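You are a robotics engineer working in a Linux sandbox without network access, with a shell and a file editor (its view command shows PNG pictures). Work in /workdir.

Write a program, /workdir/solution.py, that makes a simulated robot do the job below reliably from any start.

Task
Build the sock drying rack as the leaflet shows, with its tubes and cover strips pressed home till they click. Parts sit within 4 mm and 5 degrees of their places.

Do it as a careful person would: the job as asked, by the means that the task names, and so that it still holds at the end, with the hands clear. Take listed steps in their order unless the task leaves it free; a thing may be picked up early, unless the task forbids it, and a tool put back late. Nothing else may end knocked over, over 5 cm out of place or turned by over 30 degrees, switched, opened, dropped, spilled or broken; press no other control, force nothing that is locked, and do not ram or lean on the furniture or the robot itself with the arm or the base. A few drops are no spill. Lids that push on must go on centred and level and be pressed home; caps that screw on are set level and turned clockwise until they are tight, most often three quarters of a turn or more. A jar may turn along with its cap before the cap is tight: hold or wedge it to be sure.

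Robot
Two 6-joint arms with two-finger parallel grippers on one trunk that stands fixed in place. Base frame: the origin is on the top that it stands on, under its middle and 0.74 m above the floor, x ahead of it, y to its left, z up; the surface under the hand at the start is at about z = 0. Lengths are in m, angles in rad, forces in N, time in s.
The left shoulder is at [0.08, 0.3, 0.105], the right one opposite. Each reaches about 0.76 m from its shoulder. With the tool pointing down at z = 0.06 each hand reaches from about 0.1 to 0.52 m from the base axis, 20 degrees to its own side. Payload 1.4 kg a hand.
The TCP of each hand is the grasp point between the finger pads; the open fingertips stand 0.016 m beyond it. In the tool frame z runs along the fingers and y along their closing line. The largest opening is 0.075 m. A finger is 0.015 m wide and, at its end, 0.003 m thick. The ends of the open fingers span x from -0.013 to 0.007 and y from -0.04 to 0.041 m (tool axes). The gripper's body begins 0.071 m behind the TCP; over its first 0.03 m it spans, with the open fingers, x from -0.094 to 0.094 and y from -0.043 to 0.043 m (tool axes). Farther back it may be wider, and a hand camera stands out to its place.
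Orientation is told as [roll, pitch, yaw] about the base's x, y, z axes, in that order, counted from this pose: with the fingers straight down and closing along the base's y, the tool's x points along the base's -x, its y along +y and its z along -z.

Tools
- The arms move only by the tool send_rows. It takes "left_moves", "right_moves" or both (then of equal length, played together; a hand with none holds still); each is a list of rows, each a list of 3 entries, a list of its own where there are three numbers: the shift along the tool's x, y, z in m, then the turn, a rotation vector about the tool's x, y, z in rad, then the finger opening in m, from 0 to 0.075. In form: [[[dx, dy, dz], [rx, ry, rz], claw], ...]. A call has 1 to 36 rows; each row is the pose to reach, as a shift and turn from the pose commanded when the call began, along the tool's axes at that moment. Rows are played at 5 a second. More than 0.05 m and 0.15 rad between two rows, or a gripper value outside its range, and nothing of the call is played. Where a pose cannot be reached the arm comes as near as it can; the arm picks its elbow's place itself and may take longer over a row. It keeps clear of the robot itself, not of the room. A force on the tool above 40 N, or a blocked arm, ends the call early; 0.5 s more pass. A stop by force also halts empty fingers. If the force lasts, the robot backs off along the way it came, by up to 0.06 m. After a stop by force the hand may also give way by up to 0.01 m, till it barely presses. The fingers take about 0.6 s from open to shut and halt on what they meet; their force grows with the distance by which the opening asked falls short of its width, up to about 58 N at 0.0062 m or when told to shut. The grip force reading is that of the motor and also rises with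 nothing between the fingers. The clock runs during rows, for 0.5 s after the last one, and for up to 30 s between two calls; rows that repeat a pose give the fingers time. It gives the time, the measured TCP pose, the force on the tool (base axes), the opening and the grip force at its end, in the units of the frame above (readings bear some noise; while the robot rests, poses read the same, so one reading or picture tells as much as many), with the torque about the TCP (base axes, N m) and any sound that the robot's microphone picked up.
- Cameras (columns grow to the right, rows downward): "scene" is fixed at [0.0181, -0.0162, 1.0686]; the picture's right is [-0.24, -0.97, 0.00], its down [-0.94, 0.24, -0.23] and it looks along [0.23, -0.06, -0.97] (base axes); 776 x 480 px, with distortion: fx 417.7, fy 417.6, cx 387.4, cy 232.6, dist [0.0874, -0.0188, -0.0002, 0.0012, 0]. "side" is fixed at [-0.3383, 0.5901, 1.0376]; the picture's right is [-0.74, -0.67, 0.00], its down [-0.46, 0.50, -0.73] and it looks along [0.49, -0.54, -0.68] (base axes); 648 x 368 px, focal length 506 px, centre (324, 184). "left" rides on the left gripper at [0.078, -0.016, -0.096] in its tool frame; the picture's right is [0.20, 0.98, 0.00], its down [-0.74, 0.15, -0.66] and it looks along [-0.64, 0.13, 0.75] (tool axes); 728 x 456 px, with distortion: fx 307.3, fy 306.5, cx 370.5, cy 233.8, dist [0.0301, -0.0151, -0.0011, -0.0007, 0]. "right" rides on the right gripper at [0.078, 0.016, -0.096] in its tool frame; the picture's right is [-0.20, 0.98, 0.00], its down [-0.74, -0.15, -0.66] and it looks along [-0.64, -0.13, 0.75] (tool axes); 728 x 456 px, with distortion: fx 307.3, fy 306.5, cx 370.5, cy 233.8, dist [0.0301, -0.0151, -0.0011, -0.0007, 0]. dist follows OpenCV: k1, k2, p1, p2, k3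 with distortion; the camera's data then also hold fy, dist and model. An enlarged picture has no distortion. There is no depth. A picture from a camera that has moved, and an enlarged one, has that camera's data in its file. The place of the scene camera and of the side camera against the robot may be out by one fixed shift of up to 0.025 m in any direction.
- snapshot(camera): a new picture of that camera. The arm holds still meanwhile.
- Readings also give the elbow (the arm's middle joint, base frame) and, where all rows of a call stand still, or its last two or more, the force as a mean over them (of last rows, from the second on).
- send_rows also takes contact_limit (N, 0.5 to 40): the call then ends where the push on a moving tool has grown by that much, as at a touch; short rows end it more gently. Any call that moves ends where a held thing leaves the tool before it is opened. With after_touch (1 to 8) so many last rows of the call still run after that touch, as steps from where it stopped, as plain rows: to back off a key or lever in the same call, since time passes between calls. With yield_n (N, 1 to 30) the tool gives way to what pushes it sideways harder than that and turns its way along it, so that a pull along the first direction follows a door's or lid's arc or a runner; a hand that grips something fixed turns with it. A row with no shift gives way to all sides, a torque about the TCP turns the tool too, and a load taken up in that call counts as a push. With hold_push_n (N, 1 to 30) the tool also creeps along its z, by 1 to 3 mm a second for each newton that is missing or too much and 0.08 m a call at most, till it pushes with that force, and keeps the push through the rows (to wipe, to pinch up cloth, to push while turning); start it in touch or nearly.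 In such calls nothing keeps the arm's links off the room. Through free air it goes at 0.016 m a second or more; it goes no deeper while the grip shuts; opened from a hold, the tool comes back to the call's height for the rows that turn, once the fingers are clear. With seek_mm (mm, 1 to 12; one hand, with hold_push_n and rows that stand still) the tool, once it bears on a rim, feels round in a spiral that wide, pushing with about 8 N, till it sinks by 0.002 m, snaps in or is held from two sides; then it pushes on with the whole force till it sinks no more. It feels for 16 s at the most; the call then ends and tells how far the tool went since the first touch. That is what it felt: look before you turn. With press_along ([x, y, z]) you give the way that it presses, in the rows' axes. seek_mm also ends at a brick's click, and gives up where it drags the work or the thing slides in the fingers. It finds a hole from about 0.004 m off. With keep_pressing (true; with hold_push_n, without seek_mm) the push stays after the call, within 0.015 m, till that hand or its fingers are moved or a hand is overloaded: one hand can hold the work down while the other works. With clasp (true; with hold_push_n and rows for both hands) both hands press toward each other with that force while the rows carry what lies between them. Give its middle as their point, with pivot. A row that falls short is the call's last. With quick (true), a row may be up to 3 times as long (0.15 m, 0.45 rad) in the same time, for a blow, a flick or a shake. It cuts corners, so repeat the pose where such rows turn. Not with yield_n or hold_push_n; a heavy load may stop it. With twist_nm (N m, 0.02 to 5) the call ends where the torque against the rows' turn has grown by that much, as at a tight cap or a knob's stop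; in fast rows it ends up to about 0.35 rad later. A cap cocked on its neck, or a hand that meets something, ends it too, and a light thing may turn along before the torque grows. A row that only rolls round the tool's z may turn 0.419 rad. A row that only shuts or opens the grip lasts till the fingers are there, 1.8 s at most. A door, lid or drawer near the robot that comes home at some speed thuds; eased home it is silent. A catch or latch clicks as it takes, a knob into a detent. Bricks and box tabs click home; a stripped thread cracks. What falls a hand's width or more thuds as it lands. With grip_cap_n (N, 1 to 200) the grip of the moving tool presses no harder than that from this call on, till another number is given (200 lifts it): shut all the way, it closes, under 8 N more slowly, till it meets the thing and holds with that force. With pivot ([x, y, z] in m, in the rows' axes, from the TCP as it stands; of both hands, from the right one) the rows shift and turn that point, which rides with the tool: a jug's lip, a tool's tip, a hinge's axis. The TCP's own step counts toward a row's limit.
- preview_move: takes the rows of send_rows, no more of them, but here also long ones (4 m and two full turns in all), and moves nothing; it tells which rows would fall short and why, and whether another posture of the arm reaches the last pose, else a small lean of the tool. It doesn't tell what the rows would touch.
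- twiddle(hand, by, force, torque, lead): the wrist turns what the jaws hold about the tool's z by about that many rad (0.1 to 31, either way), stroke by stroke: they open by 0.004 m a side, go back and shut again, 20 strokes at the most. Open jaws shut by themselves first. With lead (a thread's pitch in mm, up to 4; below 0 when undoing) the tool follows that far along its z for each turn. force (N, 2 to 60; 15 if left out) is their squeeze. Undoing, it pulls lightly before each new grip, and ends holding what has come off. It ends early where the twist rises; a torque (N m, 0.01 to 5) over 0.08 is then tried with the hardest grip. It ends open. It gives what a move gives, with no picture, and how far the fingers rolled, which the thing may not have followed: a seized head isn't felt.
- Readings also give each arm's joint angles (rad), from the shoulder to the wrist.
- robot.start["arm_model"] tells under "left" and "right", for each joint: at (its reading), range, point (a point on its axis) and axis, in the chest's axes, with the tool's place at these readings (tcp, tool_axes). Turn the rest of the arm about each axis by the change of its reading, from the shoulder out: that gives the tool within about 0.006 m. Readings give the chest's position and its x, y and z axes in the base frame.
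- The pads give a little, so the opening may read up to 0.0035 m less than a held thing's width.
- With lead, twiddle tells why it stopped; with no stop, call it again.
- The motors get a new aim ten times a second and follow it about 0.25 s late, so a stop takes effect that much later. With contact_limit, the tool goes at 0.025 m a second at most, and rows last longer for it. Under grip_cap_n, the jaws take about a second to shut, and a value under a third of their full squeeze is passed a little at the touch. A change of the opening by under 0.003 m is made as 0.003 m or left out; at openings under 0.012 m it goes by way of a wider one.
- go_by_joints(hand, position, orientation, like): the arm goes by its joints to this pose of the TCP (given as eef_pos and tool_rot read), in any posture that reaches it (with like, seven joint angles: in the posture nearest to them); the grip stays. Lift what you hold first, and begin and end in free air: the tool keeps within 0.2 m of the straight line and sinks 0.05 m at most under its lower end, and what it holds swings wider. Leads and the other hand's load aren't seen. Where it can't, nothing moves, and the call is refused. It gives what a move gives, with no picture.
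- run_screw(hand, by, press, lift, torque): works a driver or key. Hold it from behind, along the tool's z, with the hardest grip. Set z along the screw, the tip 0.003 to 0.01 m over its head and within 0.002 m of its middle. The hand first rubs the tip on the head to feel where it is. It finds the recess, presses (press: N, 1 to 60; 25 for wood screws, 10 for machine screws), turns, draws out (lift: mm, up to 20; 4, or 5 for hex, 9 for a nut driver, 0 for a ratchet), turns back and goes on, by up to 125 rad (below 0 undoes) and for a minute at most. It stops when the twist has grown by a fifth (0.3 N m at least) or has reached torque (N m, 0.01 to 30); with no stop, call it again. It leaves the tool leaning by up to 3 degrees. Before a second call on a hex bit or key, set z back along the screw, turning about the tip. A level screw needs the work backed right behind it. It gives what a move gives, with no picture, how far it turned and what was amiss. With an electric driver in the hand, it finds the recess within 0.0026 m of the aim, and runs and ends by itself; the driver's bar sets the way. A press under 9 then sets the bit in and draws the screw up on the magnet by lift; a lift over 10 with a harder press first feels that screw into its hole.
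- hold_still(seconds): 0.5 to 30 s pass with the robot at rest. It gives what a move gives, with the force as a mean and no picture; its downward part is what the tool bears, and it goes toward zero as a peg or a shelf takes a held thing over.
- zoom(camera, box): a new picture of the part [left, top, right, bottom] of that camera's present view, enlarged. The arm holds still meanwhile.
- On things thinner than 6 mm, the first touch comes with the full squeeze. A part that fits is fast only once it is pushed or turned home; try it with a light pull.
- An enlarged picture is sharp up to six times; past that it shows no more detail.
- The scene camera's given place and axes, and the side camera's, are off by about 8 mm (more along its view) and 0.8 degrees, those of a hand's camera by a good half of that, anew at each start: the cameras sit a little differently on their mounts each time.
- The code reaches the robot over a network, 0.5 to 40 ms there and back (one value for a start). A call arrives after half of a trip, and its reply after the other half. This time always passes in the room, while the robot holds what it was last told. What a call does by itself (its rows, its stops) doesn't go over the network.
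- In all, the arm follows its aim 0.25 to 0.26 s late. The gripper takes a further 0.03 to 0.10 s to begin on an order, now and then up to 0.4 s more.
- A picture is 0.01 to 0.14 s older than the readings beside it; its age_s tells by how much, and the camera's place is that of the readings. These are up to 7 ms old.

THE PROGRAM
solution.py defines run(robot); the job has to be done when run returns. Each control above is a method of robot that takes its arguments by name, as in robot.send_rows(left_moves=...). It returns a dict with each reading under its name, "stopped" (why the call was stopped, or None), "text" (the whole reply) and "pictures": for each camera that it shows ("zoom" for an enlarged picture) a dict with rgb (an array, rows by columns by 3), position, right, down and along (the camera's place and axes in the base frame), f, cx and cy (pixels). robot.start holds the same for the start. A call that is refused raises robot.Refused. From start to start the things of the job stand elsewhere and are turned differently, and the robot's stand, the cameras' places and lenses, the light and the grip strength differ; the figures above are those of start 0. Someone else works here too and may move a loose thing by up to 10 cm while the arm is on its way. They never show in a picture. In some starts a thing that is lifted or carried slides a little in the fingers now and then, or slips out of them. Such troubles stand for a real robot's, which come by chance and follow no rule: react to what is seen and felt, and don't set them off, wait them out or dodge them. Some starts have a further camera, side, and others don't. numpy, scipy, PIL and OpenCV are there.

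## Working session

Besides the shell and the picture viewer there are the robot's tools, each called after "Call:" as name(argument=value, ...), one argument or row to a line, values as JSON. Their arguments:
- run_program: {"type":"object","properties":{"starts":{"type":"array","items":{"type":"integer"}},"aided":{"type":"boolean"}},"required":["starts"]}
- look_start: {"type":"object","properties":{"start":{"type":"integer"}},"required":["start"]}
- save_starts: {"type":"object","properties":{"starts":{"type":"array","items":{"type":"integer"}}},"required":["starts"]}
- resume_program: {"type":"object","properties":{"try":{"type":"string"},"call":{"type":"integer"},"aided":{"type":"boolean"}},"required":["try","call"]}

Start 0 reads:
time: 0.0
left_eef_pos: [0.3985, 0.2939, 0.1164]
left_tool_rot: [-0.016, 0.002, 0.007]
left_ft_force: [-0.5, 0.4, -0.1]
left_ft_torque: [-0.02, 0.0, 0.01]
left_finger_gap: 0.0749
left_grasp_force: 0.1
left_joint angles: [0.009, 0.433, 0.0, 1.33, 1.379, 1.555, 0.016]
left_elbow: [0.1909, 0.299, 0.345]
right_eef_pos: [0.1878, -0.6282, 0.1163]
right_tool_rot: [0.01, 0.007, -0.021]
right_ft_force: [-0.1, 0.5, -1.0]
right_ft_torque: [0.01, 0.01, -0.02]
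right_finger_gap: 0.0749
right_grasp_force: 0.1
right_joint angles: [-1.089, 0.398, 0.0, 1.382, 1.374, 1.573, -1.068]
right_elbow: [0.1172, -0.4081, 0.348]
chest position: [-0.0001, -0.0002, 0.105]
chest axes: [[1.0, 0.0, 0.0], [0.0, 1.0, 0.0], [0.0, 0.0, 1.0]]
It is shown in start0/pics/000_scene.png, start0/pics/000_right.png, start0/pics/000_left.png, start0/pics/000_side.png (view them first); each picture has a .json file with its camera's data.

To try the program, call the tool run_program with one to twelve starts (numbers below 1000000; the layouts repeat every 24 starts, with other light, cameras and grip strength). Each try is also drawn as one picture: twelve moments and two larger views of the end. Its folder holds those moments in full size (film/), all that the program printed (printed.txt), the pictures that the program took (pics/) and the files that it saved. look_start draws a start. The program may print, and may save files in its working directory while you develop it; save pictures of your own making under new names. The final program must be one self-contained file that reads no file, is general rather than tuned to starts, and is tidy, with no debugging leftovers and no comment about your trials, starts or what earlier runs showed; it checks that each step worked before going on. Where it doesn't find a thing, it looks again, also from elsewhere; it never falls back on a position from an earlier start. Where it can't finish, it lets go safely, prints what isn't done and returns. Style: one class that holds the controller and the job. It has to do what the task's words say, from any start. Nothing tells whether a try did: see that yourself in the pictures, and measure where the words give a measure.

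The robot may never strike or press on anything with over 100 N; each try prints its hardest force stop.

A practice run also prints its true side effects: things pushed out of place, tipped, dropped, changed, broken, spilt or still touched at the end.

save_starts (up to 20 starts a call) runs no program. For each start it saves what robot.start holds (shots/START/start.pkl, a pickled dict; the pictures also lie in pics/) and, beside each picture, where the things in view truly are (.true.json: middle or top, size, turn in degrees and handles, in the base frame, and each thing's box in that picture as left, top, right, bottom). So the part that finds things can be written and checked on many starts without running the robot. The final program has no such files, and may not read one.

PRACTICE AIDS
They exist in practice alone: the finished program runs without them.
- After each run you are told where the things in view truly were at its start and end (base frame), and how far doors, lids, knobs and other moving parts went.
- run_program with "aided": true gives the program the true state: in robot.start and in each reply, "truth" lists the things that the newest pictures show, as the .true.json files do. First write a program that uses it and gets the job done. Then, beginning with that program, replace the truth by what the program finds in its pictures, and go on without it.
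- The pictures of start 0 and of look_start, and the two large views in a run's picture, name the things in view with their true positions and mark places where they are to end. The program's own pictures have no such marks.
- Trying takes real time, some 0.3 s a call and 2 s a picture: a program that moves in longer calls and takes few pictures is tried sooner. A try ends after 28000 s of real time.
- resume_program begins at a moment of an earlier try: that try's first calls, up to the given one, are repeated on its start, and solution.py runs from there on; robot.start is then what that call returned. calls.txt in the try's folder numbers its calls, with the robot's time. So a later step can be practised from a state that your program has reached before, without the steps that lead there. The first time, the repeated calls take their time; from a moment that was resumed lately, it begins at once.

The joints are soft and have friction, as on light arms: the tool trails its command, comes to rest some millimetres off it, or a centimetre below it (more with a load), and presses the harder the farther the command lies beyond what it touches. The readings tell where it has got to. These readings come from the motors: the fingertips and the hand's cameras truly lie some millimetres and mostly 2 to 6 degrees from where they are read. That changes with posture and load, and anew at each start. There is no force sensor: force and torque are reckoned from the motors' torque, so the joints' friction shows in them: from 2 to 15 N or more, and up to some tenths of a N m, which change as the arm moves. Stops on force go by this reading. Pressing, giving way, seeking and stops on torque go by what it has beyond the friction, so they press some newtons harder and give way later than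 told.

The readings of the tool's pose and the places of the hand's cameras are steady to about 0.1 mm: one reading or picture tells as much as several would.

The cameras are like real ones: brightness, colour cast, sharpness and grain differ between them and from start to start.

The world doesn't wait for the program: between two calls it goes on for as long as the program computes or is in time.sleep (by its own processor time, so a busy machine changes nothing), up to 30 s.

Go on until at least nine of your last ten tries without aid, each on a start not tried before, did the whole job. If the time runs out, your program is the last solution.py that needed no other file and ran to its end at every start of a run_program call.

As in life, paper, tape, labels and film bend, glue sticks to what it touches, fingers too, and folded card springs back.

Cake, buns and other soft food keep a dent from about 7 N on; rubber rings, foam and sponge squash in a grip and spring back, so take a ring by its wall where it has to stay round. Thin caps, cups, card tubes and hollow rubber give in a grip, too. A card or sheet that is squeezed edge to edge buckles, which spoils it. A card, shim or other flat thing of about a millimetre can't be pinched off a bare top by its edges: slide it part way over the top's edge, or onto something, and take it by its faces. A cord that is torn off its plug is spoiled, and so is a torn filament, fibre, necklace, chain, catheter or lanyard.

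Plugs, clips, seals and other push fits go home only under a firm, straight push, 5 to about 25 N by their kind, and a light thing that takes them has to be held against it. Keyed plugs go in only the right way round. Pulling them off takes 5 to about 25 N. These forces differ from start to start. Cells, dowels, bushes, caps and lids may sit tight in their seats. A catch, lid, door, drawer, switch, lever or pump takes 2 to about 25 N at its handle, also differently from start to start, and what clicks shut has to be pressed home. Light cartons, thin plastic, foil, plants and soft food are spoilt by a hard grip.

```bash
cd /workdir; ls -laR . | head -50; cat start0/pics/*.json; nproc; free -g; python3 -c "import cv2,scipy,numpy;print(cv2.__version__,scipy.__version__,numpy.__version__)"
```

```text
.:
total 16
drwxr-xr-x  4 agent agent 4096 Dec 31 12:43 .
drwxr-xr-x 22 root  root  4096 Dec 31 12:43 ..
drwxr-xr-x  2 agent agent 4096 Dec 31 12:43 pics
drwxr-xr-x  3 agent agent 4096 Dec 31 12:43 start0

./pics:
total 8
drwxr-xr-x 2 agent agent 4096 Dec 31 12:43 .
drwxr-xr-x 4 agent agent 4096 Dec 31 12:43 ..

./start0:
total 12
drwxr-xr-x 3 agent agent 4096 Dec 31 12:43 .
drwxr-xr-x 4 agent agent 4096 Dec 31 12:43 ..
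drwxr-xr-x 2 agent agent 4096 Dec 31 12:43 pics

./start0/pics:
total 1636
drwxr-xr-x 2 agent agent   4096 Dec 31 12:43 .
drwxr-xr-x 3 agent agent   4096 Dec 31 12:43 ..
-rw-r--r-- 1 agent agent    279 Jan  1  1970 000_left.json
-rw-r--r-- 1 agent agent 341958 Jan  1  1970 000_left.png
-rw-r--r-- 1 agent agent    278 Jan  1  1970 000_right.json
-rw-r--r-- 1 agent agent 426774 Jan  1  1970 000_right.png
-rw-r--r-- 1 agent agent    275 Jan  1  1970 000_scene.json
-rw-r--r-- 1 agent agent 503510 Jan  1  1970 000_scene.png
-rw-r--r-- 1 agent agent    200 Jan  1  1970 000_side.json
-rw-r--r-- 1 agent agent 371317 Jan  1  1970 000_side.png
{"position": [0.3206, 0.2791, 0.2134], "right": [-0.2095, 0.9777, -0.0172], "down": [0.7373, 0.1695, 0.6539], "along": [0.6422, 0.1244, -0.7564], "f": 307.3, "cx": 370.5, "cy": 233.8, "fy": 306.5, "dist": [0.0301, -0.0151, -0.0011, -0.0007, 0], "model": "radial", "age_s": 0.045}{"position": [0.1091, -0.6117, 0.2133], "right": [0.2244, 0.9745, 0.0081], "down": [0.7385, -0.1754, 0.651], "along": [0.6358, -0.1402, -0.759], "f": 307.3, "cx": 370.5, "cy": 233.8, "fy": 306.5, "dist": [0.0301, -0.0151, -0.0011, -0.0007, 0], "model": "radial", "age_s": 0.049}{"position": [0.0181, -0.0162, 1.0686], "right": [-0.243, -0.97, 0.0], "down": [-0.9429, 0.2362, -0.2348], "along": [0.2277, -0.057, -0.9721], "f": 417.7, "cx": 387.4, "cy": 232.6, "fy": 417.6, "dist": [0.0874, -0.0188, -0.0002, 0.0012, 0], "model": "radial", "age_s": 0.021}{"position": [-0.3383, 0.5901, 1.0376], "right": [-0.7414, -0.6711, 0.0], "down": [-0.4554, 0.5031, -0.7345], "along": [0.4929, -0.5445, -0.6786], "f": 505.5, "cx": 324.0, "cy": 184.0, "age_s": 0.046}2
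               total        used        free      shared  buff/cache   available
Mem:               3           0           3           0           0           3
Swap:              0           0           0
4.12.0 1.16.1 2.3.5
```

View /workdir/start0/pics/000_scene.png

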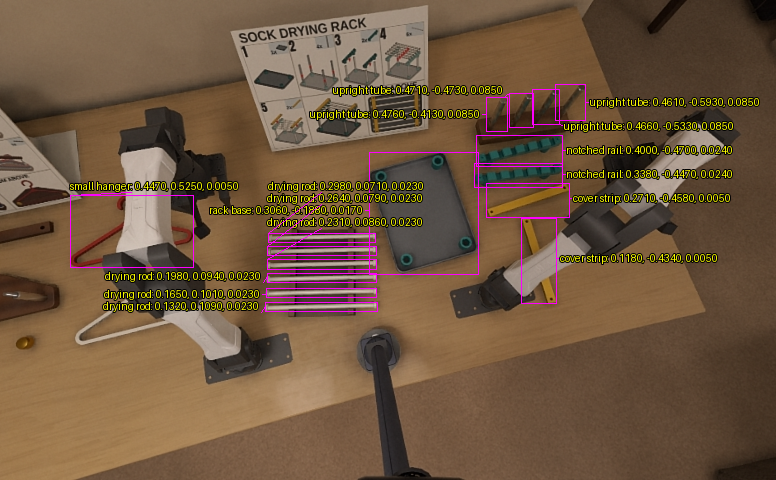

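View /workdir/start0/pics/000_right.png

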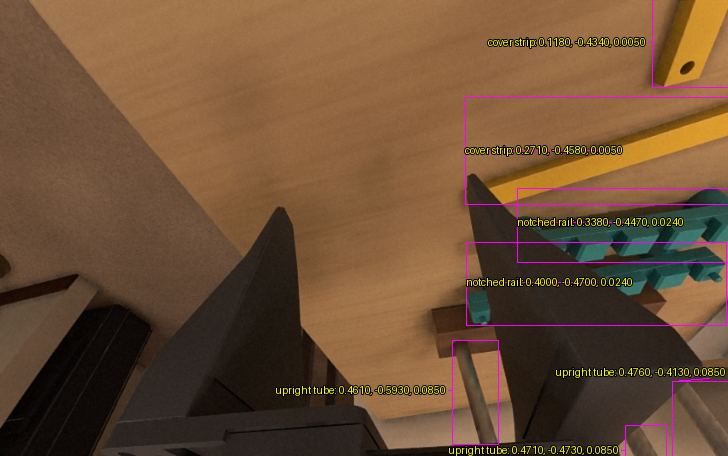

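View /workdir/start0/pics/000_left.png

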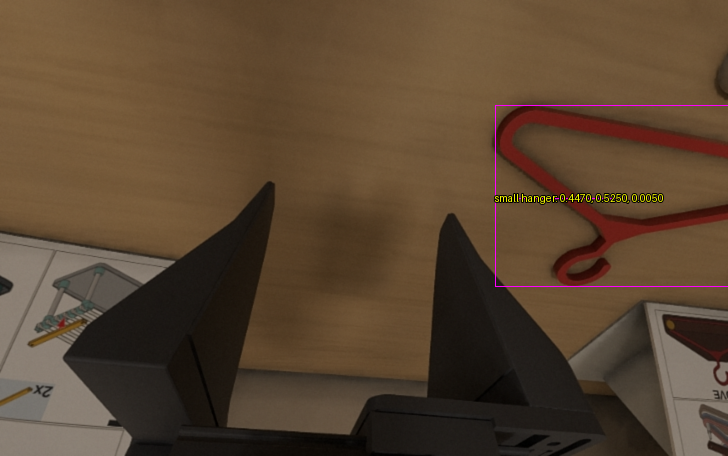

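View /workdir/start0/pics/000_side.png

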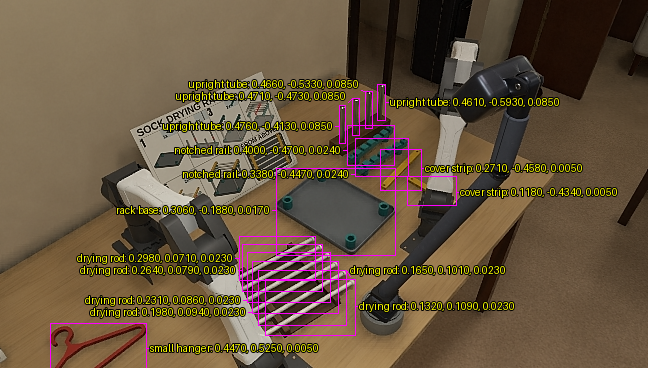

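Call:
save_starts(
  starts=[0,1,2,3,4,5,6,7,8,9,10,11,12,13,14,15,16,17,18,19],
)

```text
shots/0: start.pkl, pics/000_scene.true.json, pics/000_right.true.json, pics/000_left.true.json, pics/000_side.true.json
shots/1: start.pkl, pics/000_scene.true.json, pics/000_right.true.json, pics/000_left.true.json, pics/000_side.true.json
shots/2: start.pkl, pics/000_scene.true.json, pics/000_right.true.json, pics/000_left.true.json, pics/000_side.true.json
shots/3: start.pkl, pics/000_scene.true.json, pics/000_right.true.json, pics/000_left.true.json, pics/000_side.true.json
shots/4: start.pkl, pics/000_scene.true.json, pics/000_right.true.json, pics/000_left.true.json, pics/000_side.true.json
shots/5: start.pkl, pics/000_scene.true.json, pics/000_right.true.json, pics/000_left.true.json, pics/000_side.true.json
shots/6: start.pkl, pics/000_scene.true.json, pics/000_right.true.json, pics/000_left.true.json, pics/000_side.true.json
shots/7: start.pkl, pics/000_scene.true.json, pics/000_right.true.json, pics/000_left.true.json, pics/000_side.true.json
shots/8: start.pkl, pics/000_scene.true.json, pics/000_right.true.json, pics/000_left.true.json, pics/000_side.true.json
shots/9: start.pkl, pics/000_scene.true.json, pics/000_right.true.json, pics/000_left.true.json, pics/000_side.true.json
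shots/10: start.pkl, pics/000_scene.true.json, pics/000_right.true.json, pics/000_left.true.json, pics/000_side.true.json
shots/11: start.pkl, pics/000_scene.true.json, pics/000_right.true.json, pics/000_left.true.json, pics/000_side.true.json
shots/12: start.pkl, pics/000_scene.true.json, pics/000_right.true.json, pics/000_left.true.json, pics/000_side.true.json
shots/13: start.pkl, pics/000_scene.true.json, pics/000_right.true.json, pics/000_left.true.json, pics/000_side.true.json
shots/14: start.pkl, pics/000_scene.true.json, pics/000_right.true.json, pics/000_left.true.json, pics/000_side.true.json
shots/15: start.pkl, pics/000_scene.true.json, pics/000_right.true.json, pics/000_left.true.json, pics/000_side.true.json
shots/16: start.pkl, pics/000_scene.true.json, pics/000_right.true.json, pics/000_left.true.json, pics/000_side.true.json
shots/17: start.pkl, pics/000_scene.true.json, pics/000_right.true.json, pics/000_left.true.json, pics/000_side.true.json
shots/18: start.pkl, pics/000_scene.true.json, pics/000_right.true.json, pics/000_left.true.json, pics/000_side.true.json
shots/19: start.pkl, pics/000_scene.true.json, pics/000_right.true.json, pics/000_left.true.json, pics/000_side.true.json
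```

```bash
cd /workdir; ls shots/0 shots/0/pics; cat shots/0/pics/000_scene.true.json; echo; python3 -c "
import pickle
d=pickle.load(open('shots/0/start.pkl','rb'))
for k,v in d.items():
    if k=='pictures':
        for c,p in v.items(): print(c,{a:(b if a!='rgb' else b.shape) for a,b in p.items()})
    else: print(k,repr(v))
"
```

```text
shots/0:
pics
start.pkl

shots/0/pics:
000_left.json
000_left.png
000_left.true.json
000_right.json
000_right.png
000_right.true.json
000_scene.json
000_scene.png
000_scene.true.json
000_side.json
000_side.png
000_side.true.json
{"time_s": 0.0, "things": [{"name": "rack base", "centre": [0.306, -0.188, 0.017], "size": [0.28, 0.21, 0.034], "yaw": -178.0, "tilt": 0, "foot_top_z": [0.0, 0.034], "box": [369, 152, 478, 274]}, {"name": "notched rail", "centre": [0.338, -0.447, 0.024], "size": [0.027, 0.215, 0.047], "yaw": -7.0, "tilt": 0, "foot_top_z": [0.0, 0.047], "box": [474, 163, 562, 187]}, {"name": "notched rail", "centre": [0.4, -0.47, 0.024], "size": [0.027, 0.215, 0.047], "yaw": 0.0, "tilt": 0, "foot_top_z": [0.0, 0.047], "box": [476, 135, 562, 166]}, {"name": "drying rod", "centre": [0.132, 0.109, 0.023], "size": [0.263, 0.016, 0.016], "yaw": -103.0, "tilt": 8, "foot_top_z": [0.014, 0.032], "box": [265, 302, 377, 311]}, {"name": "drying rod", "centre": [0.165, 0.101, 0.023], "size": [0.263, 0.016, 0.016], "yaw": -103.0, "tilt": 8, "foot_top_z": [0.014, 0.032], "box": [266, 288, 376, 297]}, {"name": "drying rod", "centre": [0.198, 0.094, 0.023], "size": [0.263, 0.016, 0.016], "yaw": -103.0, "tilt": 8, "foot_top_z": [0.014, 0.032], "box": [267, 273, 376, 282]}, {"name": "drying rod", "centre": [0.231, 0.086, 0.023], "size": [0.263, 0.016, 0.016], "yaw": -103.0, "tilt": 8, "foot_top_z": [0.014, 0.032], "box": [267, 259, 376, 269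]}, {"name": "drying rod", "centre": [0.264, 0.079, 0.023], "size": [0.263, 0.016, 0.016], "yaw": -103.0, "tilt": 8, "foot_top_z": [0.014, 0.032], "box": [267, 246, 376, 255]}, {"name": "drying rod", "centre": [0.298, 0.071, 0.023], "size": [0.263, 0.016, 0.016], "yaw": -103.0, "tilt": 8, "foot_top_z": [0.014, 0.032], "box": [268, 233, 375, 242]}, {"name": "upright tube", "centre": [0.476, -0.413, 0.085], "size": [0.016, 0.016, 0.16], "yaw": -95.0, "tilt": 0, "foot_top_z": [0.005, 0.165], "box": [486, 97, 507, 131]}, {"name": "upright tube", "centre": [0.471, -0.473, 0.085], "size": [0.016, 0.016, 0.16], "yaw": -95.0, "tilt": 0, "foot_top_z": [0.005, 0.165], "box": [509, 93, 533, 127]}, {"name": "upright tube", "centre": [0.466, -0.533, 0.085], "size": [0.016, 0.016, 0.16], "yaw": -95.0, "tilt": 0, "foot_top_z": [0.005, 0.165], "box": [532, 89, 559, 124]}, {"name": "upright tube", "centre": [0.461, -0.593, 0.085], "size": [0.016, 0.016, 0.16], "yaw": -95.0, "tilt": 0, "foot_top_z": [0.005, 0.165], "box": [555, 84, 585, 120]}, {"name": "cover strip", "centre": [0.118, -0.434, 0.005], "size": [0.02, 0.215, 0.01], "yaw": -92.0, "tilt": 0, "foot_top_z": [0.0, 0.01], "box": [521, 218, 556, 303]}, {"name": "cover strip", "centre": [0.271, -0.458, 0.005], "size": [0.02, 0.215, 0.01], "yaw": 5.0, "tilt": 0, "foot_top_z": [0.0, 0.01], "box": [486, 183, 569, 217]}, {"name": "small hanger", "centre": [0.447, 0.525, 0.005], "size": [0.278, 0.155, 0.01], "yaw": -90.0, "tilt": 0, "foot_top_z": [0.0, 0.01], "box": [70, 195, 193, 267]}]}
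stopped None
text 'time: 0.0\nleft_eef_pos: [0.3985, 0.2939, 0.1164]\nleft_tool_rot: [-0.016, 0.002, 0.007]\nleft_ft_force: [-0.5, 0.4, -0.1]\nleft_ft_torque: [-0.02, 0.0, 0.01]\nleft_finger_gap: 0.0749\nleft_grasp_force: 0.1\nleft_joint angles: [0.009, 0.433, 0.0, 1.33, 1.379, 1.555, 0.016]\nleft_elbow: [0.1909, 0.299, 0.345]\nright_eef_pos: [0.1878, -0.6282, 0.1163]\nright_tool_rot: [0.01, 0.007, -0.021]\nright_ft_force: [-0.1, 0.5, -1.0]\nright_ft_torque: [0.01, 0.01, -0.02]\nright_finger_gap: 0.0749\nright_grasp_force: 0.1\nright_joint angles: [-1.089, 0.398, 0.0, 1.382, 1.374, 1.573, -1.068]\nright_elbow: [0.1172, -0.4081, 0.348]\nchest position: [-0.0001, -0.0002, 0.105]\nchest axes: [[1.0, 0.0, 0.0], [0.0, 1.0, 0.0], [0.0, 0.0, 1.0]]'
time 0.0
left_eef_pos [0.3985, 0.2939, 0.1164]
left_tool_rot [-0.016, 0.002, 0.007]
left_ft_force [-0.5, 0.4, -0.1]
left_ft_torque [-0.02, 0.0, 0.01]
left_finger_gap 0.0749
left_grasp_force 0.1
left_joint angles [0.009, 0.433, 0.0, 1.33, 1.379, 1.555, 0.016]
left_elbow [0.1909, 0.299, 0.345]
right_eef_pos [0.1878, -0.6282, 0.1163]
right_tool_rot [0.01, 0.007, -0.021]
right_ft_force [-0.1, 0.5, -1.0]
right_ft_torque [0.01, 0.01, -0.02]
right_finger_gap 0.0749
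right_grasp_force 0.1
right_joint angles [-1.089, 0.398, 0.0, 1.382, 1.374, 1.573, -1.068]
right_elbow [0.1172, -0.4081, 0.348]
chest position [-0.0001, -0.0002, 0.105]
chest axes [[1.0, 0.0, 0.0], [0.0, 1.0, 0.0], [0.0, 0.0, 1.0]]
scene {'position': array([ 0.0181, -0.0162,  1.0686]), 'right': array([-0.243, -0.97 ,  0.   ]), 'down': array([-0.9429,  0.2362, -0.2348]), 'along': array([ 0.2277, -0.057 , -0.9721]), 'f': 417.7, 'cx': 387.4, 'cy': 232.6, 'fy': 417.6, 'dist': array([ 0.0874, -0.0188, -0.0002,  0.0012,  0.    ]), 'model': 'radial', 'age_s': 0.021, 'rgb': (480, 776, 3)}
right {'position': array([ 0.1091, -0.6117,  0.2133]), 'right': array([0.2244, 0.9745, 0.0081]), 'down': array([ 0.7385, -0.1754,  0.651 ]), 'along': array([ 0.6358, -0.1402, -0.759 ]), 'f': 307.3, 'cx': 370.5, 'cy': 233.8, 'fy': 306.5, 'dist': array([ 0.0301, -0.0151, -0.0011, -0.0007,  0.    ]), 'model': 'radial', 'age_s': 0.049, 'rgb': (456, 728, 3)}
left {'position': array([0.3206, 0.2791, 0.2134]), 'right': array([-0.2095,  0.9777, -0.0172]), 'down': array([0.7373, 0.1695, 0.6539]), 'along': array([ 0.6422,  0.1244, -0.7564]), 'f': 307.3, 'cx': 370.5, 'cy': 233.8, 'fy': 306.5, 'dist': array([ 0.0301, -0.0151, -0.0011, -0.0007,  0.    ]), 'model': 'radial', 'age_s': 0.045, 'rgb': (456, 728, 3)}
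side {'position': array([-0.3383,  0.5901,  1.0376]), 'right': array([-0.7414, -0.6711,  0.    ]), 'down': array([-0.4554,  0.5031, -0.7345]), 'along': array([ 0.4929, -0.5445, -0.6786]), 'f': 505.5, 'cx': 324.0, 'cy': 184.0, 'age_s': 0.046, 'rgb': (368, 648, 3)}
arm_model {'left': {'at': [0.00873, 0.43302, 0.0, 1.33081, 1.37881, 1.55422, 0.01641], 'range': [[-2.58309, 3.01942], [-1.53589, 2.05949], [0.0, 0.0], [0.03491, 3.05433], [-1.53589, 1.53589], [0.03491, 3.10669], [-2.05949, 2.05949]], 'point': [[0.06, 0.3, -0.0409], [0.08, 0.2998, 0.0], [0.08, 0.2998, 0.0], [0.1908, 0.2988, 0.2397], [0.4427, 0.2967, 0.2516], [0.4821, 0.2963, 0.1775], [0.4426, 0.2961, 0.1423]], 'axis': [[0.0, 0.0, -1.0], [0.0086, 1.0, 0.0], [0.0, 0.0, 0.0], [0.0086, 1.0, 0.0], [0.0086, 1.0, 0.0], [1.0, -0.0086, -0.0009], [0.0011, 0.0165, 0.9999]], 'slides': [False, False, False, False, False, False, False], 'tcp': [0.3985, 0.2936, 0.0114], 'tool_axes': [[-1.0, -0.0077, 0.0012], [-0.0077, 0.9998, -0.0165], [-0.0011, -0.0165, -0.9999]]}, 'right': {'at': [-1.08978, 0.39741, 0.0, 1.38282, 1.37375, 1.57184, -1.06867], 'range': [[-2.58309, 3.01942], [-1.53589, 2.05949], [0.0, 0.0], [0.03491, 3.05433], [-1.53589, 1.53589], [0.03491, 3.10669], [-2.05949, 2.05949]], 'point': [[0.06, -0.3, -0.0409], [0.0693, -0.3177, 0.0], [0.0693, -0.3177, 0.0], [0.1166, -0.4083, 0.2435], [0.2332, -0.6318, 0.2512], [0.2511, -0.666, 0.1767], [0.2325, -0.6306, 0.1419]], 'axis': [[0.0, 0.0, 1.0], [0.8865, 0.4627, 0.0], [0.0, 0.0, 0.0], [0.8865, 0.4627, 0.0], [0.8865, 0.4627, 0.0], [-0.4627, 0.8864, 0.0125], [-0.0068, 0.0105, -0.9999]], 'slides': [False, False, False, False, False, False, False], 'tcp': [0.1877, -0.6283, 0.0112], 'tool_axes': [[-0.9998, 0.021, 0.007], [0.0211, 0.9997, 0.0104], [-0.0068, 0.0105, -0.9999]]}}
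```

```bash
cd /workdir; mkdir -p v; cat > mont.py <<'E'
import pickle,sys,numpy as np,cv2
def load(s): return pickle.load(open(f'shots/{s}/start.pkl','rb'))
if __name__=='__main__':
    for k in range(0,20,4):
        ims=[]
        for s in range(k,k+4):
            im=load(s)['pictures']['scene']['rgb'][:,:,::-1].copy()
            im=cv2.resize(im,(776,480))
            cv2.putText(im,str(s),(10,30),0,1,(255,255,255),2)
            ims.append(im)
        cv2.imwrite(f'v/m{k}.png',np.vstack([np.hstack(ims[:2]),np.hstack(ims[2:])]))
    for s in range(20):
        d=load(s)
        print(s,d['left_eef_pos'],d['right_eef_pos'],list(d['pictures']))
        for c in ('scene','left'):
            p=d['pictures'][c]; print('    ',p['rgb'].shape,p['position'],p['along'],p['f'],p.get('dist'))
E
python3 mont.py
```

```text
0 [0.3985, 0.2939, 0.1164] [0.1878, -0.6282, 0.1163] ['scene', 'right', 'left', 'side']
     (480, 776, 3) [ 0.0181 -0.0162  1.0686] [ 0.2277 -0.057  -0.9721] 417.7 [ 0.0874 -0.0188 -0.0002  0.0012  0.    ]
     (456, 728, 3) [0.3206 0.2791 0.2134] [ 0.6422  0.1244 -0.7564] 307.3 [ 0.0301 -0.0151 -0.0011 -0.0007  0.    ]
1 [0.3987, 0.2923, 0.1146] [0.3987, -0.2925, 0.1222] ['scene', 'right', 'left', 'side']
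     (480, 776, 3) [0.0445 0.0307 1.1051] [ 0.1644  0.2146 -0.9628] 581.1 [ 0.0874 -0.0188 -0.0002  0.0012  0.    ]
     (456, 728, 3) [0.3204 0.2779 0.2117] [ 0.641   0.1272 -0.7569] 307.3 [ 0.0301 -0.0151 -0.0011 -0.0007  0.    ]
2 [0.3999, 0.2927, 0.1152] [0.3985, -0.292, 0.1228] ['scene', 'right', 'left', 'side']
     (480, 776, 3) [ 0.0247 -0.1788  1.0844] [ 0.2502  0.164  -0.9542] 587.9 [ 0.0874 -0.0188 -0.0002  0.0012  0.    ]
     (456, 728, 3) [0.3222 0.2781 0.2121] [ 0.643   0.1256 -0.7555] 307.3 [ 0.0301 -0.0151 -0.0011 -0.0007  0.    ]
3 [0.3997, 0.293, 0.1146] [0.1777, -0.5294, 0.1227] ['scene', 'right', 'left', 'side']
     (480, 776, 3) [-0.0055 -0.3032  1.0432] [ 0.2593  0.1596 -0.9525] 492.1 [ 0.0874 -0.0188 -0.0002  0.0012  0.    ]
     (456, 728, 3) [0.3218 0.2782 0.2115] [ 0.644   0.1253 -0.7547] 307.3 [ 0.0301 -0.0151 -0.0011 -0.0007  0.    ]
4 [0.192, 0.5216, 0.114] [0.4006, -0.2937, 0.1227] ['scene', 'right', 'left', 'side']
     (480, 776, 3) [0.0495 0.3919 1.065 ] [ 0.1879 -0.2003 -0.9615] 362.4 [ 0.0874 -0.0188 -0.0002  0.0012  0.    ]
     (456, 728, 3) [0.1158 0.505  0.2125] [ 0.6274  0.1339 -0.7671] 307.3 [ 0.0301 -0.0151 -0.0011 -0.0007  0.    ]
5 [0.3987, 0.2917, 0.1156] [0.1682, -0.533, 0.1223] ['scene', 'right', 'left', 'side']
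     (480, 776, 3) [-0.0259 -0.2139  1.4104] [ 0.2515  0.0487 -0.9666] 649.1 [ 0.0874 -0.0188 -0.0002  0.0012  0.    ]
     (456, 728, 3) [0.3201 0.2764 0.2129] [ 0.6412  0.1218 -0.7577] 307.3 [ 0.0301 -0.0151 -0.0011 -0.0007  0.    ]
6 [0.4009, 0.2925, 0.1157] [0.2012, -0.517, 0.1223] ['scene', 'right', 'left', 'side']
     (480, 776, 3) [ 0.1033 -0.1142  1.0895] [ 0.1947 -0.0061 -0.9808] 626.2 [ 0.0874 -0.0188 -0.0002  0.0012  0.    ]
     (456, 728, 3) [0.3215 0.2771 0.2124] [ 0.6474  0.1247 -0.7519] 307.3 [ 0.0301 -0.0151 -0.0011 -0.0007  0.    ]
7 [0.3987, 0.2934, 0.1169] [0.2514, -0.4817, 0.1236] ['scene', 'right', 'left', 'side']
     (480, 776, 3) [-0.031  -0.0052  1.0909] [ 0.3392 -0.0374 -0.94  ] 649.1 [ 0.0874 -0.0188 -0.0002  0.0012  0.    ]
     (456, 728, 3) [0.3206 0.2787 0.2138] [ 0.6424  0.1259 -0.756 ] 307.3 [ 0.0301 -0.0151 -0.0011 -0.0007  0.    ]
8 [0.2301, 0.6143, 0.1089] [0.3993, -0.2928, 0.1266] ['scene', 'right', 'left', 'side']
     (480, 776, 3) [-0.0072  0.0217  1.0713] [ 0.2691  0.1718 -0.9477] 602.5 [ 0.0874 -0.0188 -0.0002  0.0012  0.    ]
     (456, 728, 3) [0.1514 0.5941 0.2049] [ 0.6443  0.1596 -0.7479] 307.3 [ 0.0301 -0.0151 -0.0011 -0.0007  0.    ]
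9 [0.3986, 0.2927, 0.1188] [0.264, -0.4673, 0.1256] ['scene', 'right', 'left', 'side']
     (480, 776, 3) [ 0.1252 -0.1634  1.0847] [ 0.175   0.16   -0.9715] 575.0 [ 0.0874 -0.0188 -0.0002  0.0012  0.    ]
     (456, 728, 3) [0.3214 0.2778 0.2159] [ 0.6414  0.1241 -0.7571] 307.3 [ 0.0301 -0.0151 -0.0011 -0.0007  0.    ]
10 [0.3994, 0.2916, 0.1155] [0.4005, -0.293, 0.123] ['scene', 'right', 'left', 'side']
     (480, 776, 3) [-0.0191 -0.4065  1.1578] [ 0.2581  0.0767 -0.9631] 617.3 [ 0.0874 -0.0188 -0.0002  0.0012  0.    ]
     (456, 728, 3) [0.3203 0.2767 0.2129] [ 0.6425  0.12   -0.7568] 307.3 [ 0.0301 -0.0151 -0.0011 -0.0007  0.    ]
11 [0.398, 0.2922, 0.1163] [0.3989, -0.2939, 0.1228] ['scene', 'right', 'left', 'side']
     (480, 776, 3) [-0.1498  0.1233  1.4615] [ 0.2929 -0.2308 -0.9278] 649.1 [ 0.0874 -0.0188 -0.0002  0.0012  0.    ]
     (456, 728, 3) [0.3199 0.2783 0.2136] [ 0.641   0.1225 -0.7576] 307.3 [ 0.0301 -0.0151 -0.0011 -0.0007  0.    ]
12 [0.3985, 0.2925, 0.1142] [0.3993, -0.293, 0.1219] ['scene', 'right', 'left', 'side']
     (480, 776, 3) [-0.0212 -0.4958  1.0926] [ 0.2738  0.1845 -0.9439] 546.0 [ 0.0874 -0.0188 -0.0002  0.0012  0.    ]
     (456, 728, 3) [0.3214 0.2778 0.2115] [ 0.6397  0.1229 -0.7587] 307.3 [ 0.0301 -0.0151 -0.0011 -0.0007  0.    ]
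13 [0.1578, 0.5359, 0.1236] [0.3971, -0.2934, 0.1282] ['scene', 'right', 'left', 'side']
     (480, 776, 3) [0.0636 0.2142 1.095 ] [ 0.2032 -0.0298 -0.9787] 573.9 [ 0.0874 -0.0188 -0.0002  0.0012  0.    ]
     (456, 728, 3) [0.0813 0.5201 0.2216] [ 0.6308  0.1279 -0.7653] 307.3 [ 0.0301 -0.0151 -0.0011 -0.0007  0.    ]
14 [0.3994, 0.293, 0.1152] [0.3993, -0.2924, 0.1221] ['scene', 'right', 'left', 'side']
     (480, 776, 3) [ 0.0339 -0.3724  1.1651] [ 0.2336  0.055  -0.9708] 637.2 [ 0.0874 -0.0188 -0.0002  0.0012  0.    ]
     (456, 728, 3) [0.3214 0.2788 0.2118] [ 0.6438  0.1252 -0.7549] 307.3 [ 0.0301 -0.0151 -0.0011 -0.0007  0.    ]
15 [0.3987, 0.2921, 0.1149] [0.4, -0.294, 0.1218] ['scene', 'right', 'left', 'side']
     (480, 776, 3) [ 0.1767 -0.0518  1.5336] [ 0.0684 -0.153  -0.9859] 570.2 [ 0.0874 -0.0188 -0.0002  0.0012  0.    ]
     (456, 728, 3) [0.3204 0.2768 0.2121] [ 0.6405  0.1213 -0.7583] 307.3 [ 0.0301 -0.0151 -0.0011 -0.0007  0.    ]
16 [0.3998, 0.2919, 0.1144] [0.3989, -0.2939, 0.1241] ['scene', 'right', 'left', 'side']
     (480, 776, 3) [-0.0305  0.1858  1.3864] [ 0.2516 -0.0318 -0.9673] 649.1 [ 0.0874 -0.0188 -0.0002  0.0012  0.    ]
     (456, 728, 3) [0.3214 0.2764 0.2113] [ 0.6431  0.123  -0.7559] 307.3 [ 0.0301 -0.0151 -0.0011 -0.0007  0.    ]
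17 [0.3986, 0.2921, 0.1161] [0.2571, -0.4752, 0.1226] ['scene', 'right', 'left', 'side']
     (480, 776, 3) [ 0.1447 -0.0628  1.1311] [ 0.1947  0.0435 -0.9799] 649.1 [ 0.0874 -0.0188 -0.0002  0.0012  0.    ]
     (456, 728, 3) [0.3205 0.2781 0.2134] [ 0.6404  0.1212 -0.7585] 307.3 [ 0.0301 -0.0151 -0.0011 -0.0007  0.    ]
18 [0.3997, 0.2922, 0.1157] [0.1867, -0.6273, 0.1171] ['scene', 'right', 'left', 'side']
     (480, 776, 3) [-0.0673 -0.5021  1.4864] [ 0.2022  0.1794 -0.9628] 636.7 [ 0.0874 -0.0188 -0.0002  0.0012  0.    ]
     (456, 728, 3) [0.3218 0.2774 0.2123] [ 0.6477  0.1256 -0.7515] 307.3 [ 0.0301 -0.0151 -0.0011 -0.0007  0.    ]
19 [0.4002, 0.2923, 0.1151] [0.1888, -0.6306, 0.1157] ['scene', 'right', 'left', 'side']
     (480, 776, 3) [ 0.3344 -0.1261  1.1267] [-0.0091  0.0014 -1.    ] 411.4 [ 0.0874 -0.0188 -0.0002  0.0012  0.    ]
     (456, 728, 3) [0.3207 0.2772 0.2117] [ 0.6452  0.1259 -0.7535] 307.3 [ 0.0301 -0.0151 -0.0011 -0.0007  0.    ]
```

View /workdir/v/m0.png

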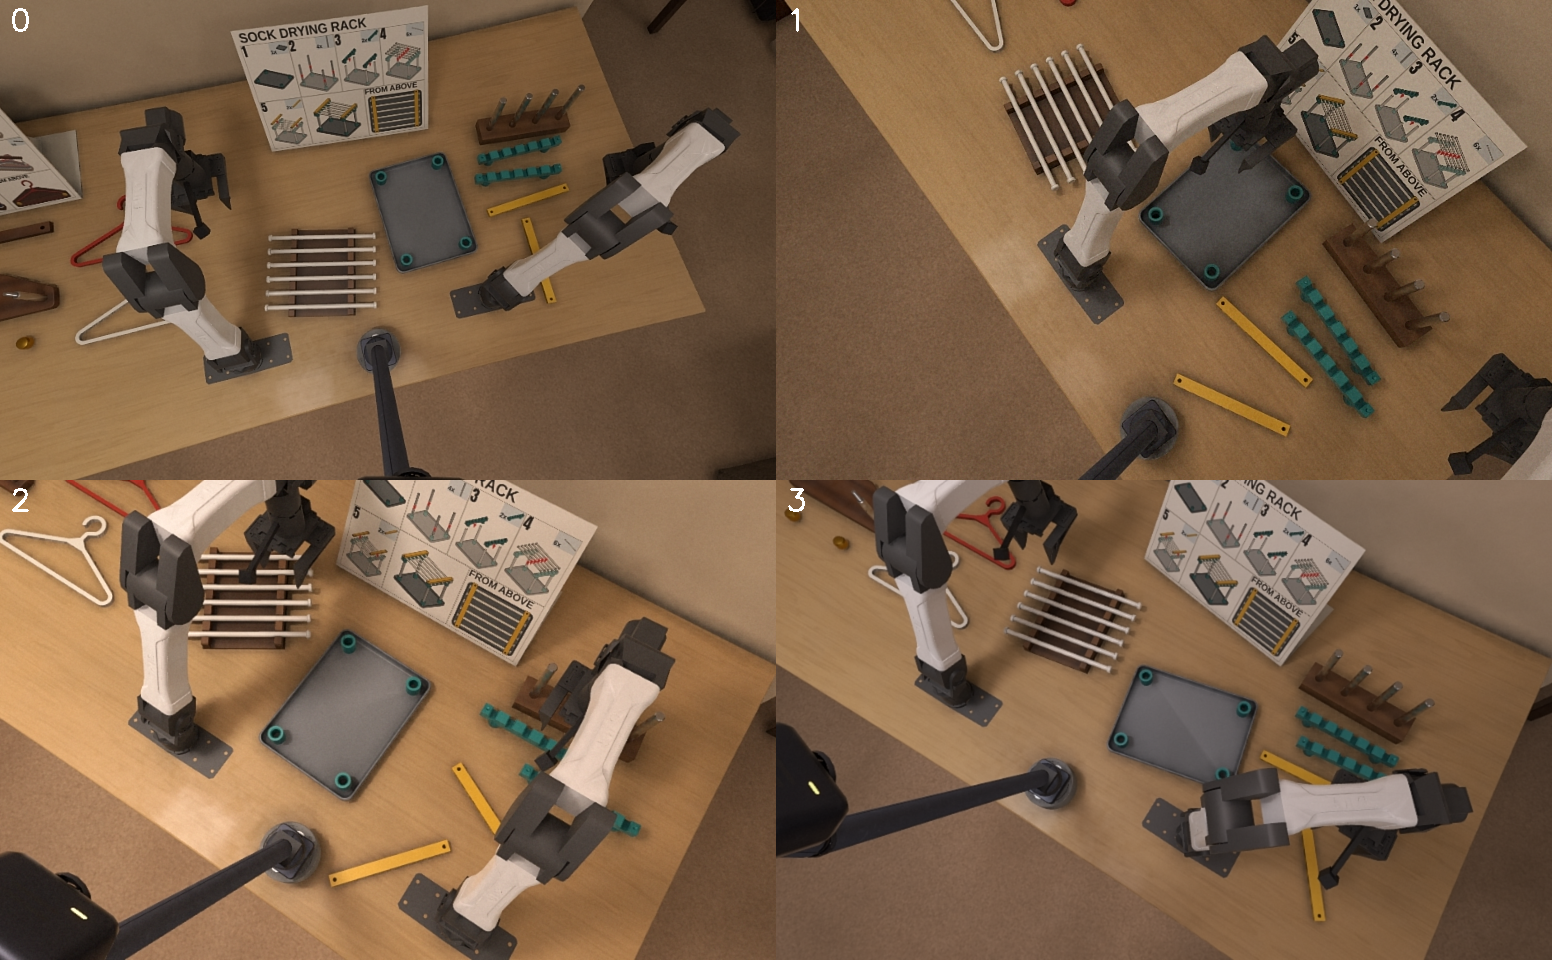

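View /workdir/v/m4.png

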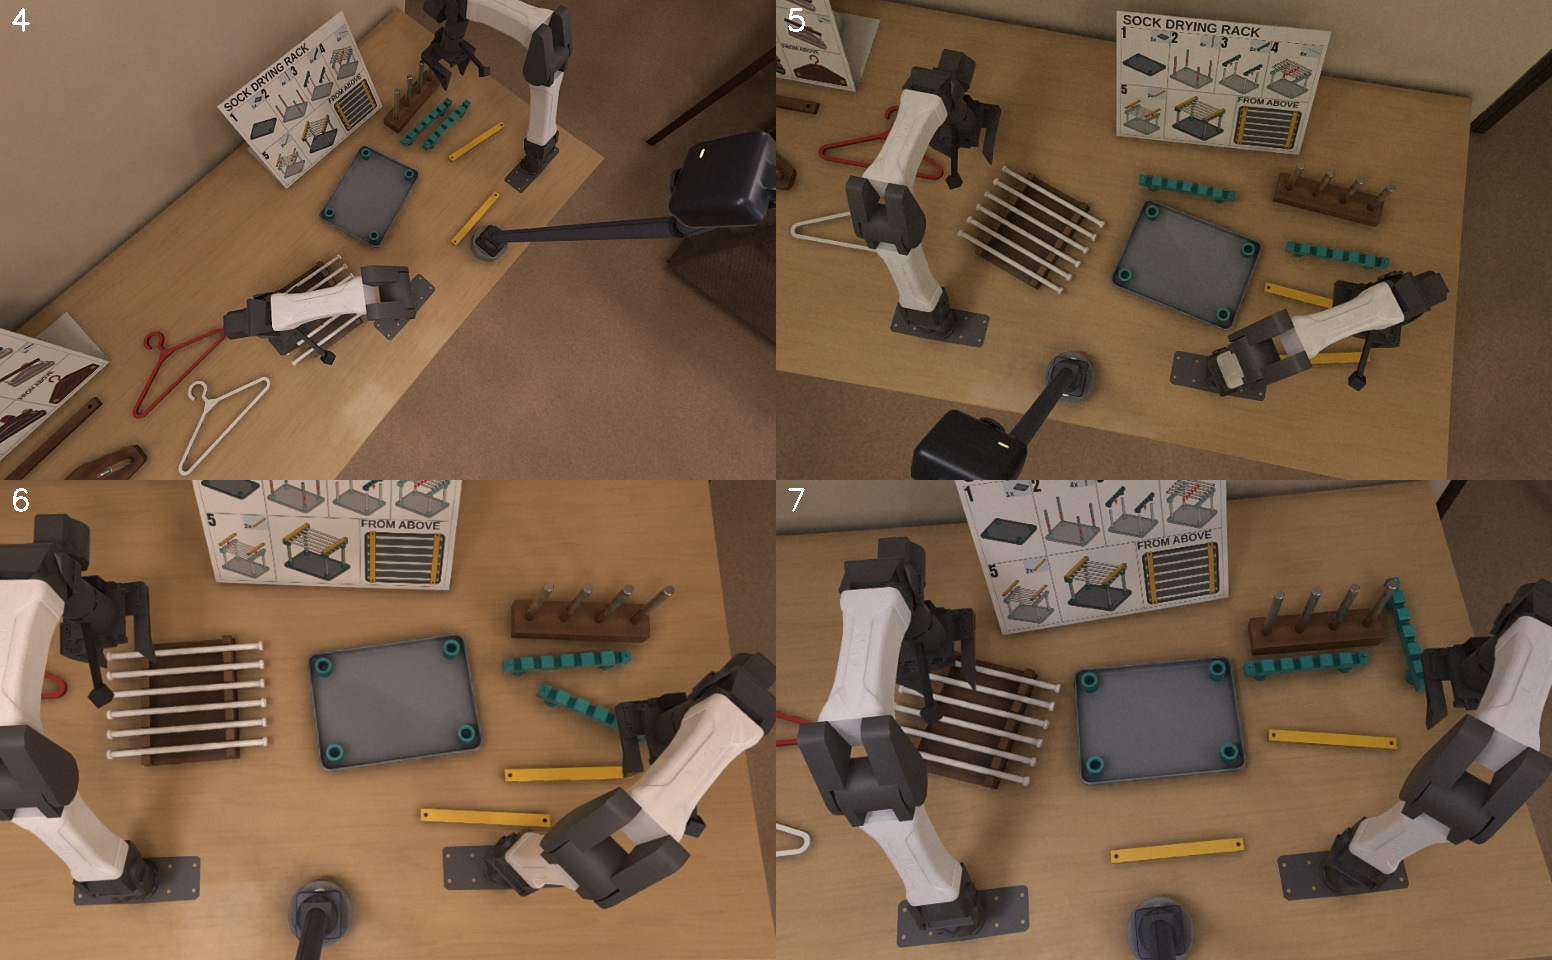

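Call:
save_starts(
  starts=[20,21,22,23],
)

```text
shots/20: start.pkl, pics/000_scene.true.json, pics/000_right.true.json, pics/000_left.true.json, pics/000_side.true.json
shots/21: start.pkl, pics/000_scene.true.json, pics/000_right.true.json, pics/000_left.true.json, pics/000_side.true.json
shots/22: start.pkl, pics/000_scene.true.json, pics/000_right.true.json, pics/000_left.true.json, pics/000_side.true.json
shots/23: start.pkl, pics/000_scene.true.json, pics/000_right.true.json, pics/000_left.true.json, pics/000_side.true.json
```

```bash
cd /workdir; cat > lay.py <<'E'
import json,glob,numpy as np,cv2,pickle
def things(s):
    out=[]
    for f in glob.glob(f'shots/{s}/pics/*.true.json'):
        for t in json.load(open(f))['things']:
            if not any(o['name']==t['name'] and o['centre']==t['centre'] for o in out): out.append(t)
    return out
if __name__=='__main__':
    ims=[]
    for s in range(24):
        try: T=things(s); d=pickle.load(open(f'shots/{s}/start.pkl','rb'))
        except Exception as e: print(e); continue
        S=230
        im=np.full((190,390,3),255,np.uint8)
        P=lambda x,y:(int(195-y*S),int(170-x*S))
        for y in (.3,-.3):
            cv2.circle(im,P(.06,y),8,(0,0,0),-1); cv2.circle(im,P(.06,y),int(.45*S),(200,200,200),1)
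        for t in T:
            c=t['centre'];a=np.radians(t['yaw']);sz=t['size']
            u=np.array([np.cos(a),np.sin(a)]);v=np.array([-u[1],u[0]])
            pts=[P(*(np.array(c[:2])+i*u*sz[0]/2+j*v*sz[1]/2)) for i,j in((1,1),(1,-1),(-1,-1),(-1,1))]
            col={'rack base':(90,90,90),'notched rail':(140,140,0),'cover strip':(0,180,230),'drying rod':(200,0,0),'upright tube':(0,0,255)}.get(t['name'],(200,200,200))
            cv2.fillPoly(im,[np.array(pts)],col)
        cv2.putText(im,str(s),(5,20),0,.6,(0,0,0),2); cv2.rectangle(im,(0,0),(389,189),(0,0,0))
        ims.append(im)
        b=[t for t in T if t['name']=='rack base'][0]
        from collections import Counter
        print(s,b['centre'],b['yaw'],b['size'],dict(Counter(t['name'] for t in T)), 'side' in d['pictures'])
    while len(ims)<24: ims.append(ims[-1]*0)
    cv2.imwrite('v/lay.png',np.vstack([np.hstack(ims[i:i+4]) for i in range(0,24,4)]))
E
sleep 5; python3 lay.py
```

```text
0 [0.306, -0.188, 0.017] -178.0 [0.28, 0.21, 0.034] {'rack base': 1, 'notched rail': 2, 'drying rod': 6, 'upright tube': 4, 'cover strip': 2, 'small hanger': 1} True
1 [0.359, 0.235, 0.017] -174.0 [0.28, 0.21, 0.034] {'rack base': 1, 'notched rail': 2, 'drying rod': 6, 'upright tube': 4, 'cover strip': 2, 'leaflet': 1} True
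2 [0.266, 0.066, 0.017] -2.0 [0.28, 0.21, 0.034] {'rack base': 1, 'notched rail': 2, 'drying rod': 6, 'upright tube': 4, 'cover strip': 2, 'tube holder': 1} True
3 [0.25, -0.168, 0.017] -78.0 [0.28, 0.21, 0.034] {'rack base': 1, 'notched rail': 2, 'drying rod': 6, 'upright tube': 4, 'cover strip': 2, 'rod rest': 1} True
4 [0.364, 0.123, 0.017] 105.0 [0.28, 0.21, 0.034] {'rack base': 1, 'notched rail': 2, 'drying rod': 6, 'upright tube': 4, 'cover strip': 2, 'rod rest': 1} True
5 [0.28, -0.192, 0.017] -102.0 [0.28, 0.21, 0.034] {'rack base': 1, 'notched rail': 2, 'drying rod': 6, 'upright tube': 4, 'cover strip': 2, 'rod rest': 1} True
6 [0.343, -0.128, 0.017] -84.0 [0.28, 0.21, 0.034] {'rack base': 1, 'notched rail': 2, 'drying rod': 6, 'upright tube': 4, 'cover strip': 2, 'rod rest': 1} True
7 [0.345, -0.034, 0.017] -90.0 [0.28, 0.21, 0.034] {'rack base': 1, 'notched rail': 2, 'drying rod': 6, 'upright tube': 4, 'cover strip': 2, 'rod rest': 1} True
8 [0.32, 0.128, 0.017] -88.0 [0.28, 0.21, 0.034] {'rack base': 1, 'notched rail': 2, 'drying rod': 6, 'upright tube': 4, 'cover strip': 2, 'tube holder': 1} True
9 [0.236, 0.003, 0.017] 168.0 [0.28, 0.21, 0.034] {'rack base': 1, 'notched rail': 2, 'drying rod': 6, 'upright tube': 4, 'cover strip': 2, 'rod rest': 1} True
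10 [0.243, -0.343, 0.017] -91.0 [0.28, 0.21, 0.034] {'rack base': 1, 'notched rail': 2, 'drying rod': 6, 'upright tube': 4, 'cover strip': 2, 'small hanger': 1} True
11 [0.278, -0.225, 0.017] 177.0 [0.28, 0.21, 0.034] {'rack base': 1, 'notched rail': 2, 'drying rod': 6, 'upright tube': 4, 'cover strip': 2, 'small hanger': 1} True
12 [0.316, -0.335, 0.017] -88.0 [0.28, 0.21, 0.034] {'rack base': 1, 'notched rail': 2, 'drying rod': 6, 'upright tube': 4, 'cover strip': 2, 'small hanger': 1} True
13 [0.309, 0.238, 0.017] 6.0 [0.28, 0.21, 0.034] {'rack base': 1, 'notched rail': 2, 'drying rod': 6, 'upright tube': 4, 'cover strip': 2, 'rod rest': 1} True
14 [0.291, -0.327, 0.017] 178.0 [0.28, 0.21, 0.034] {'rack base': 1, 'notched rail': 2, 'drying rod': 6, 'upright tube': 4, 'cover strip': 2, 'small hanger': 1} True
15 [0.319, -0.31, 0.017] -80.0 [0.28, 0.21, 0.034] {'rack base': 1, 'notched rail': 2, 'drying rod': 6, 'upright tube': 4, 'cover strip': 2, 'small hanger': 1} True
16 [0.245, 0.1, 0.017] -89.0 [0.28, 0.21, 0.034] {'rack base': 1, 'notched rail': 2, 'drying rod': 6, 'upright tube': 4, 'cover strip': 2, 'rod rest': 1} True
17 [0.405, -0.004, 0.017] -89.0 [0.28, 0.21, 0.034] {'rack base': 1, 'notched rail': 2, 'drying rod': 6, 'upright tube': 4, 'cover strip': 2, 'rod rest': 1} True
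18 [0.262, -0.272, 0.017] -100.0 [0.28, 0.21, 0.034] {'rack base': 1, 'notched rail': 2, 'drying rod': 6, 'upright tube': 4, 'cover strip': 2, 'small hanger': 1} True
19 [0.319, -0.243, 0.017] 179.0 [0.28, 0.21, 0.034] {'rack base': 1, 'notched rail': 2, 'drying rod': 6, 'upright tube': 4, 'cover strip': 2, 'small hanger': 1} True
20 [0.202, 0.007, 0.017] 98.0 [0.28, 0.21, 0.034] {'rack base': 1, 'notched rail': 2, 'drying rod': 6, 'upright tube': 4, 'cover strip': 2, 'tube holder': 1} True
21 [0.353, 0.172, 0.017] 2.0 [0.28, 0.21, 0.034] {'rack base': 1, 'notched rail': 2, 'drying rod': 6, 'upright tube': 4, 'cover strip': 2, 'tube holder': 1} True
22 [0.314, 0.128, 0.017] -89.0 [0.28, 0.21, 0.034] {'rack base': 1, 'notched rail': 2, 'drying rod': 6, 'upright tube': 4, 'cover strip': 2, 'rod rest': 1} True
23 [0.319, 0.019, 0.017] -102.0 [0.28, 0.21, 0.034] {'rack base': 1, 'notched rail': 2, 'drying rod': 6, 'upright tube': 4, 'cover strip': 2, 'tube holder': 1} True
```

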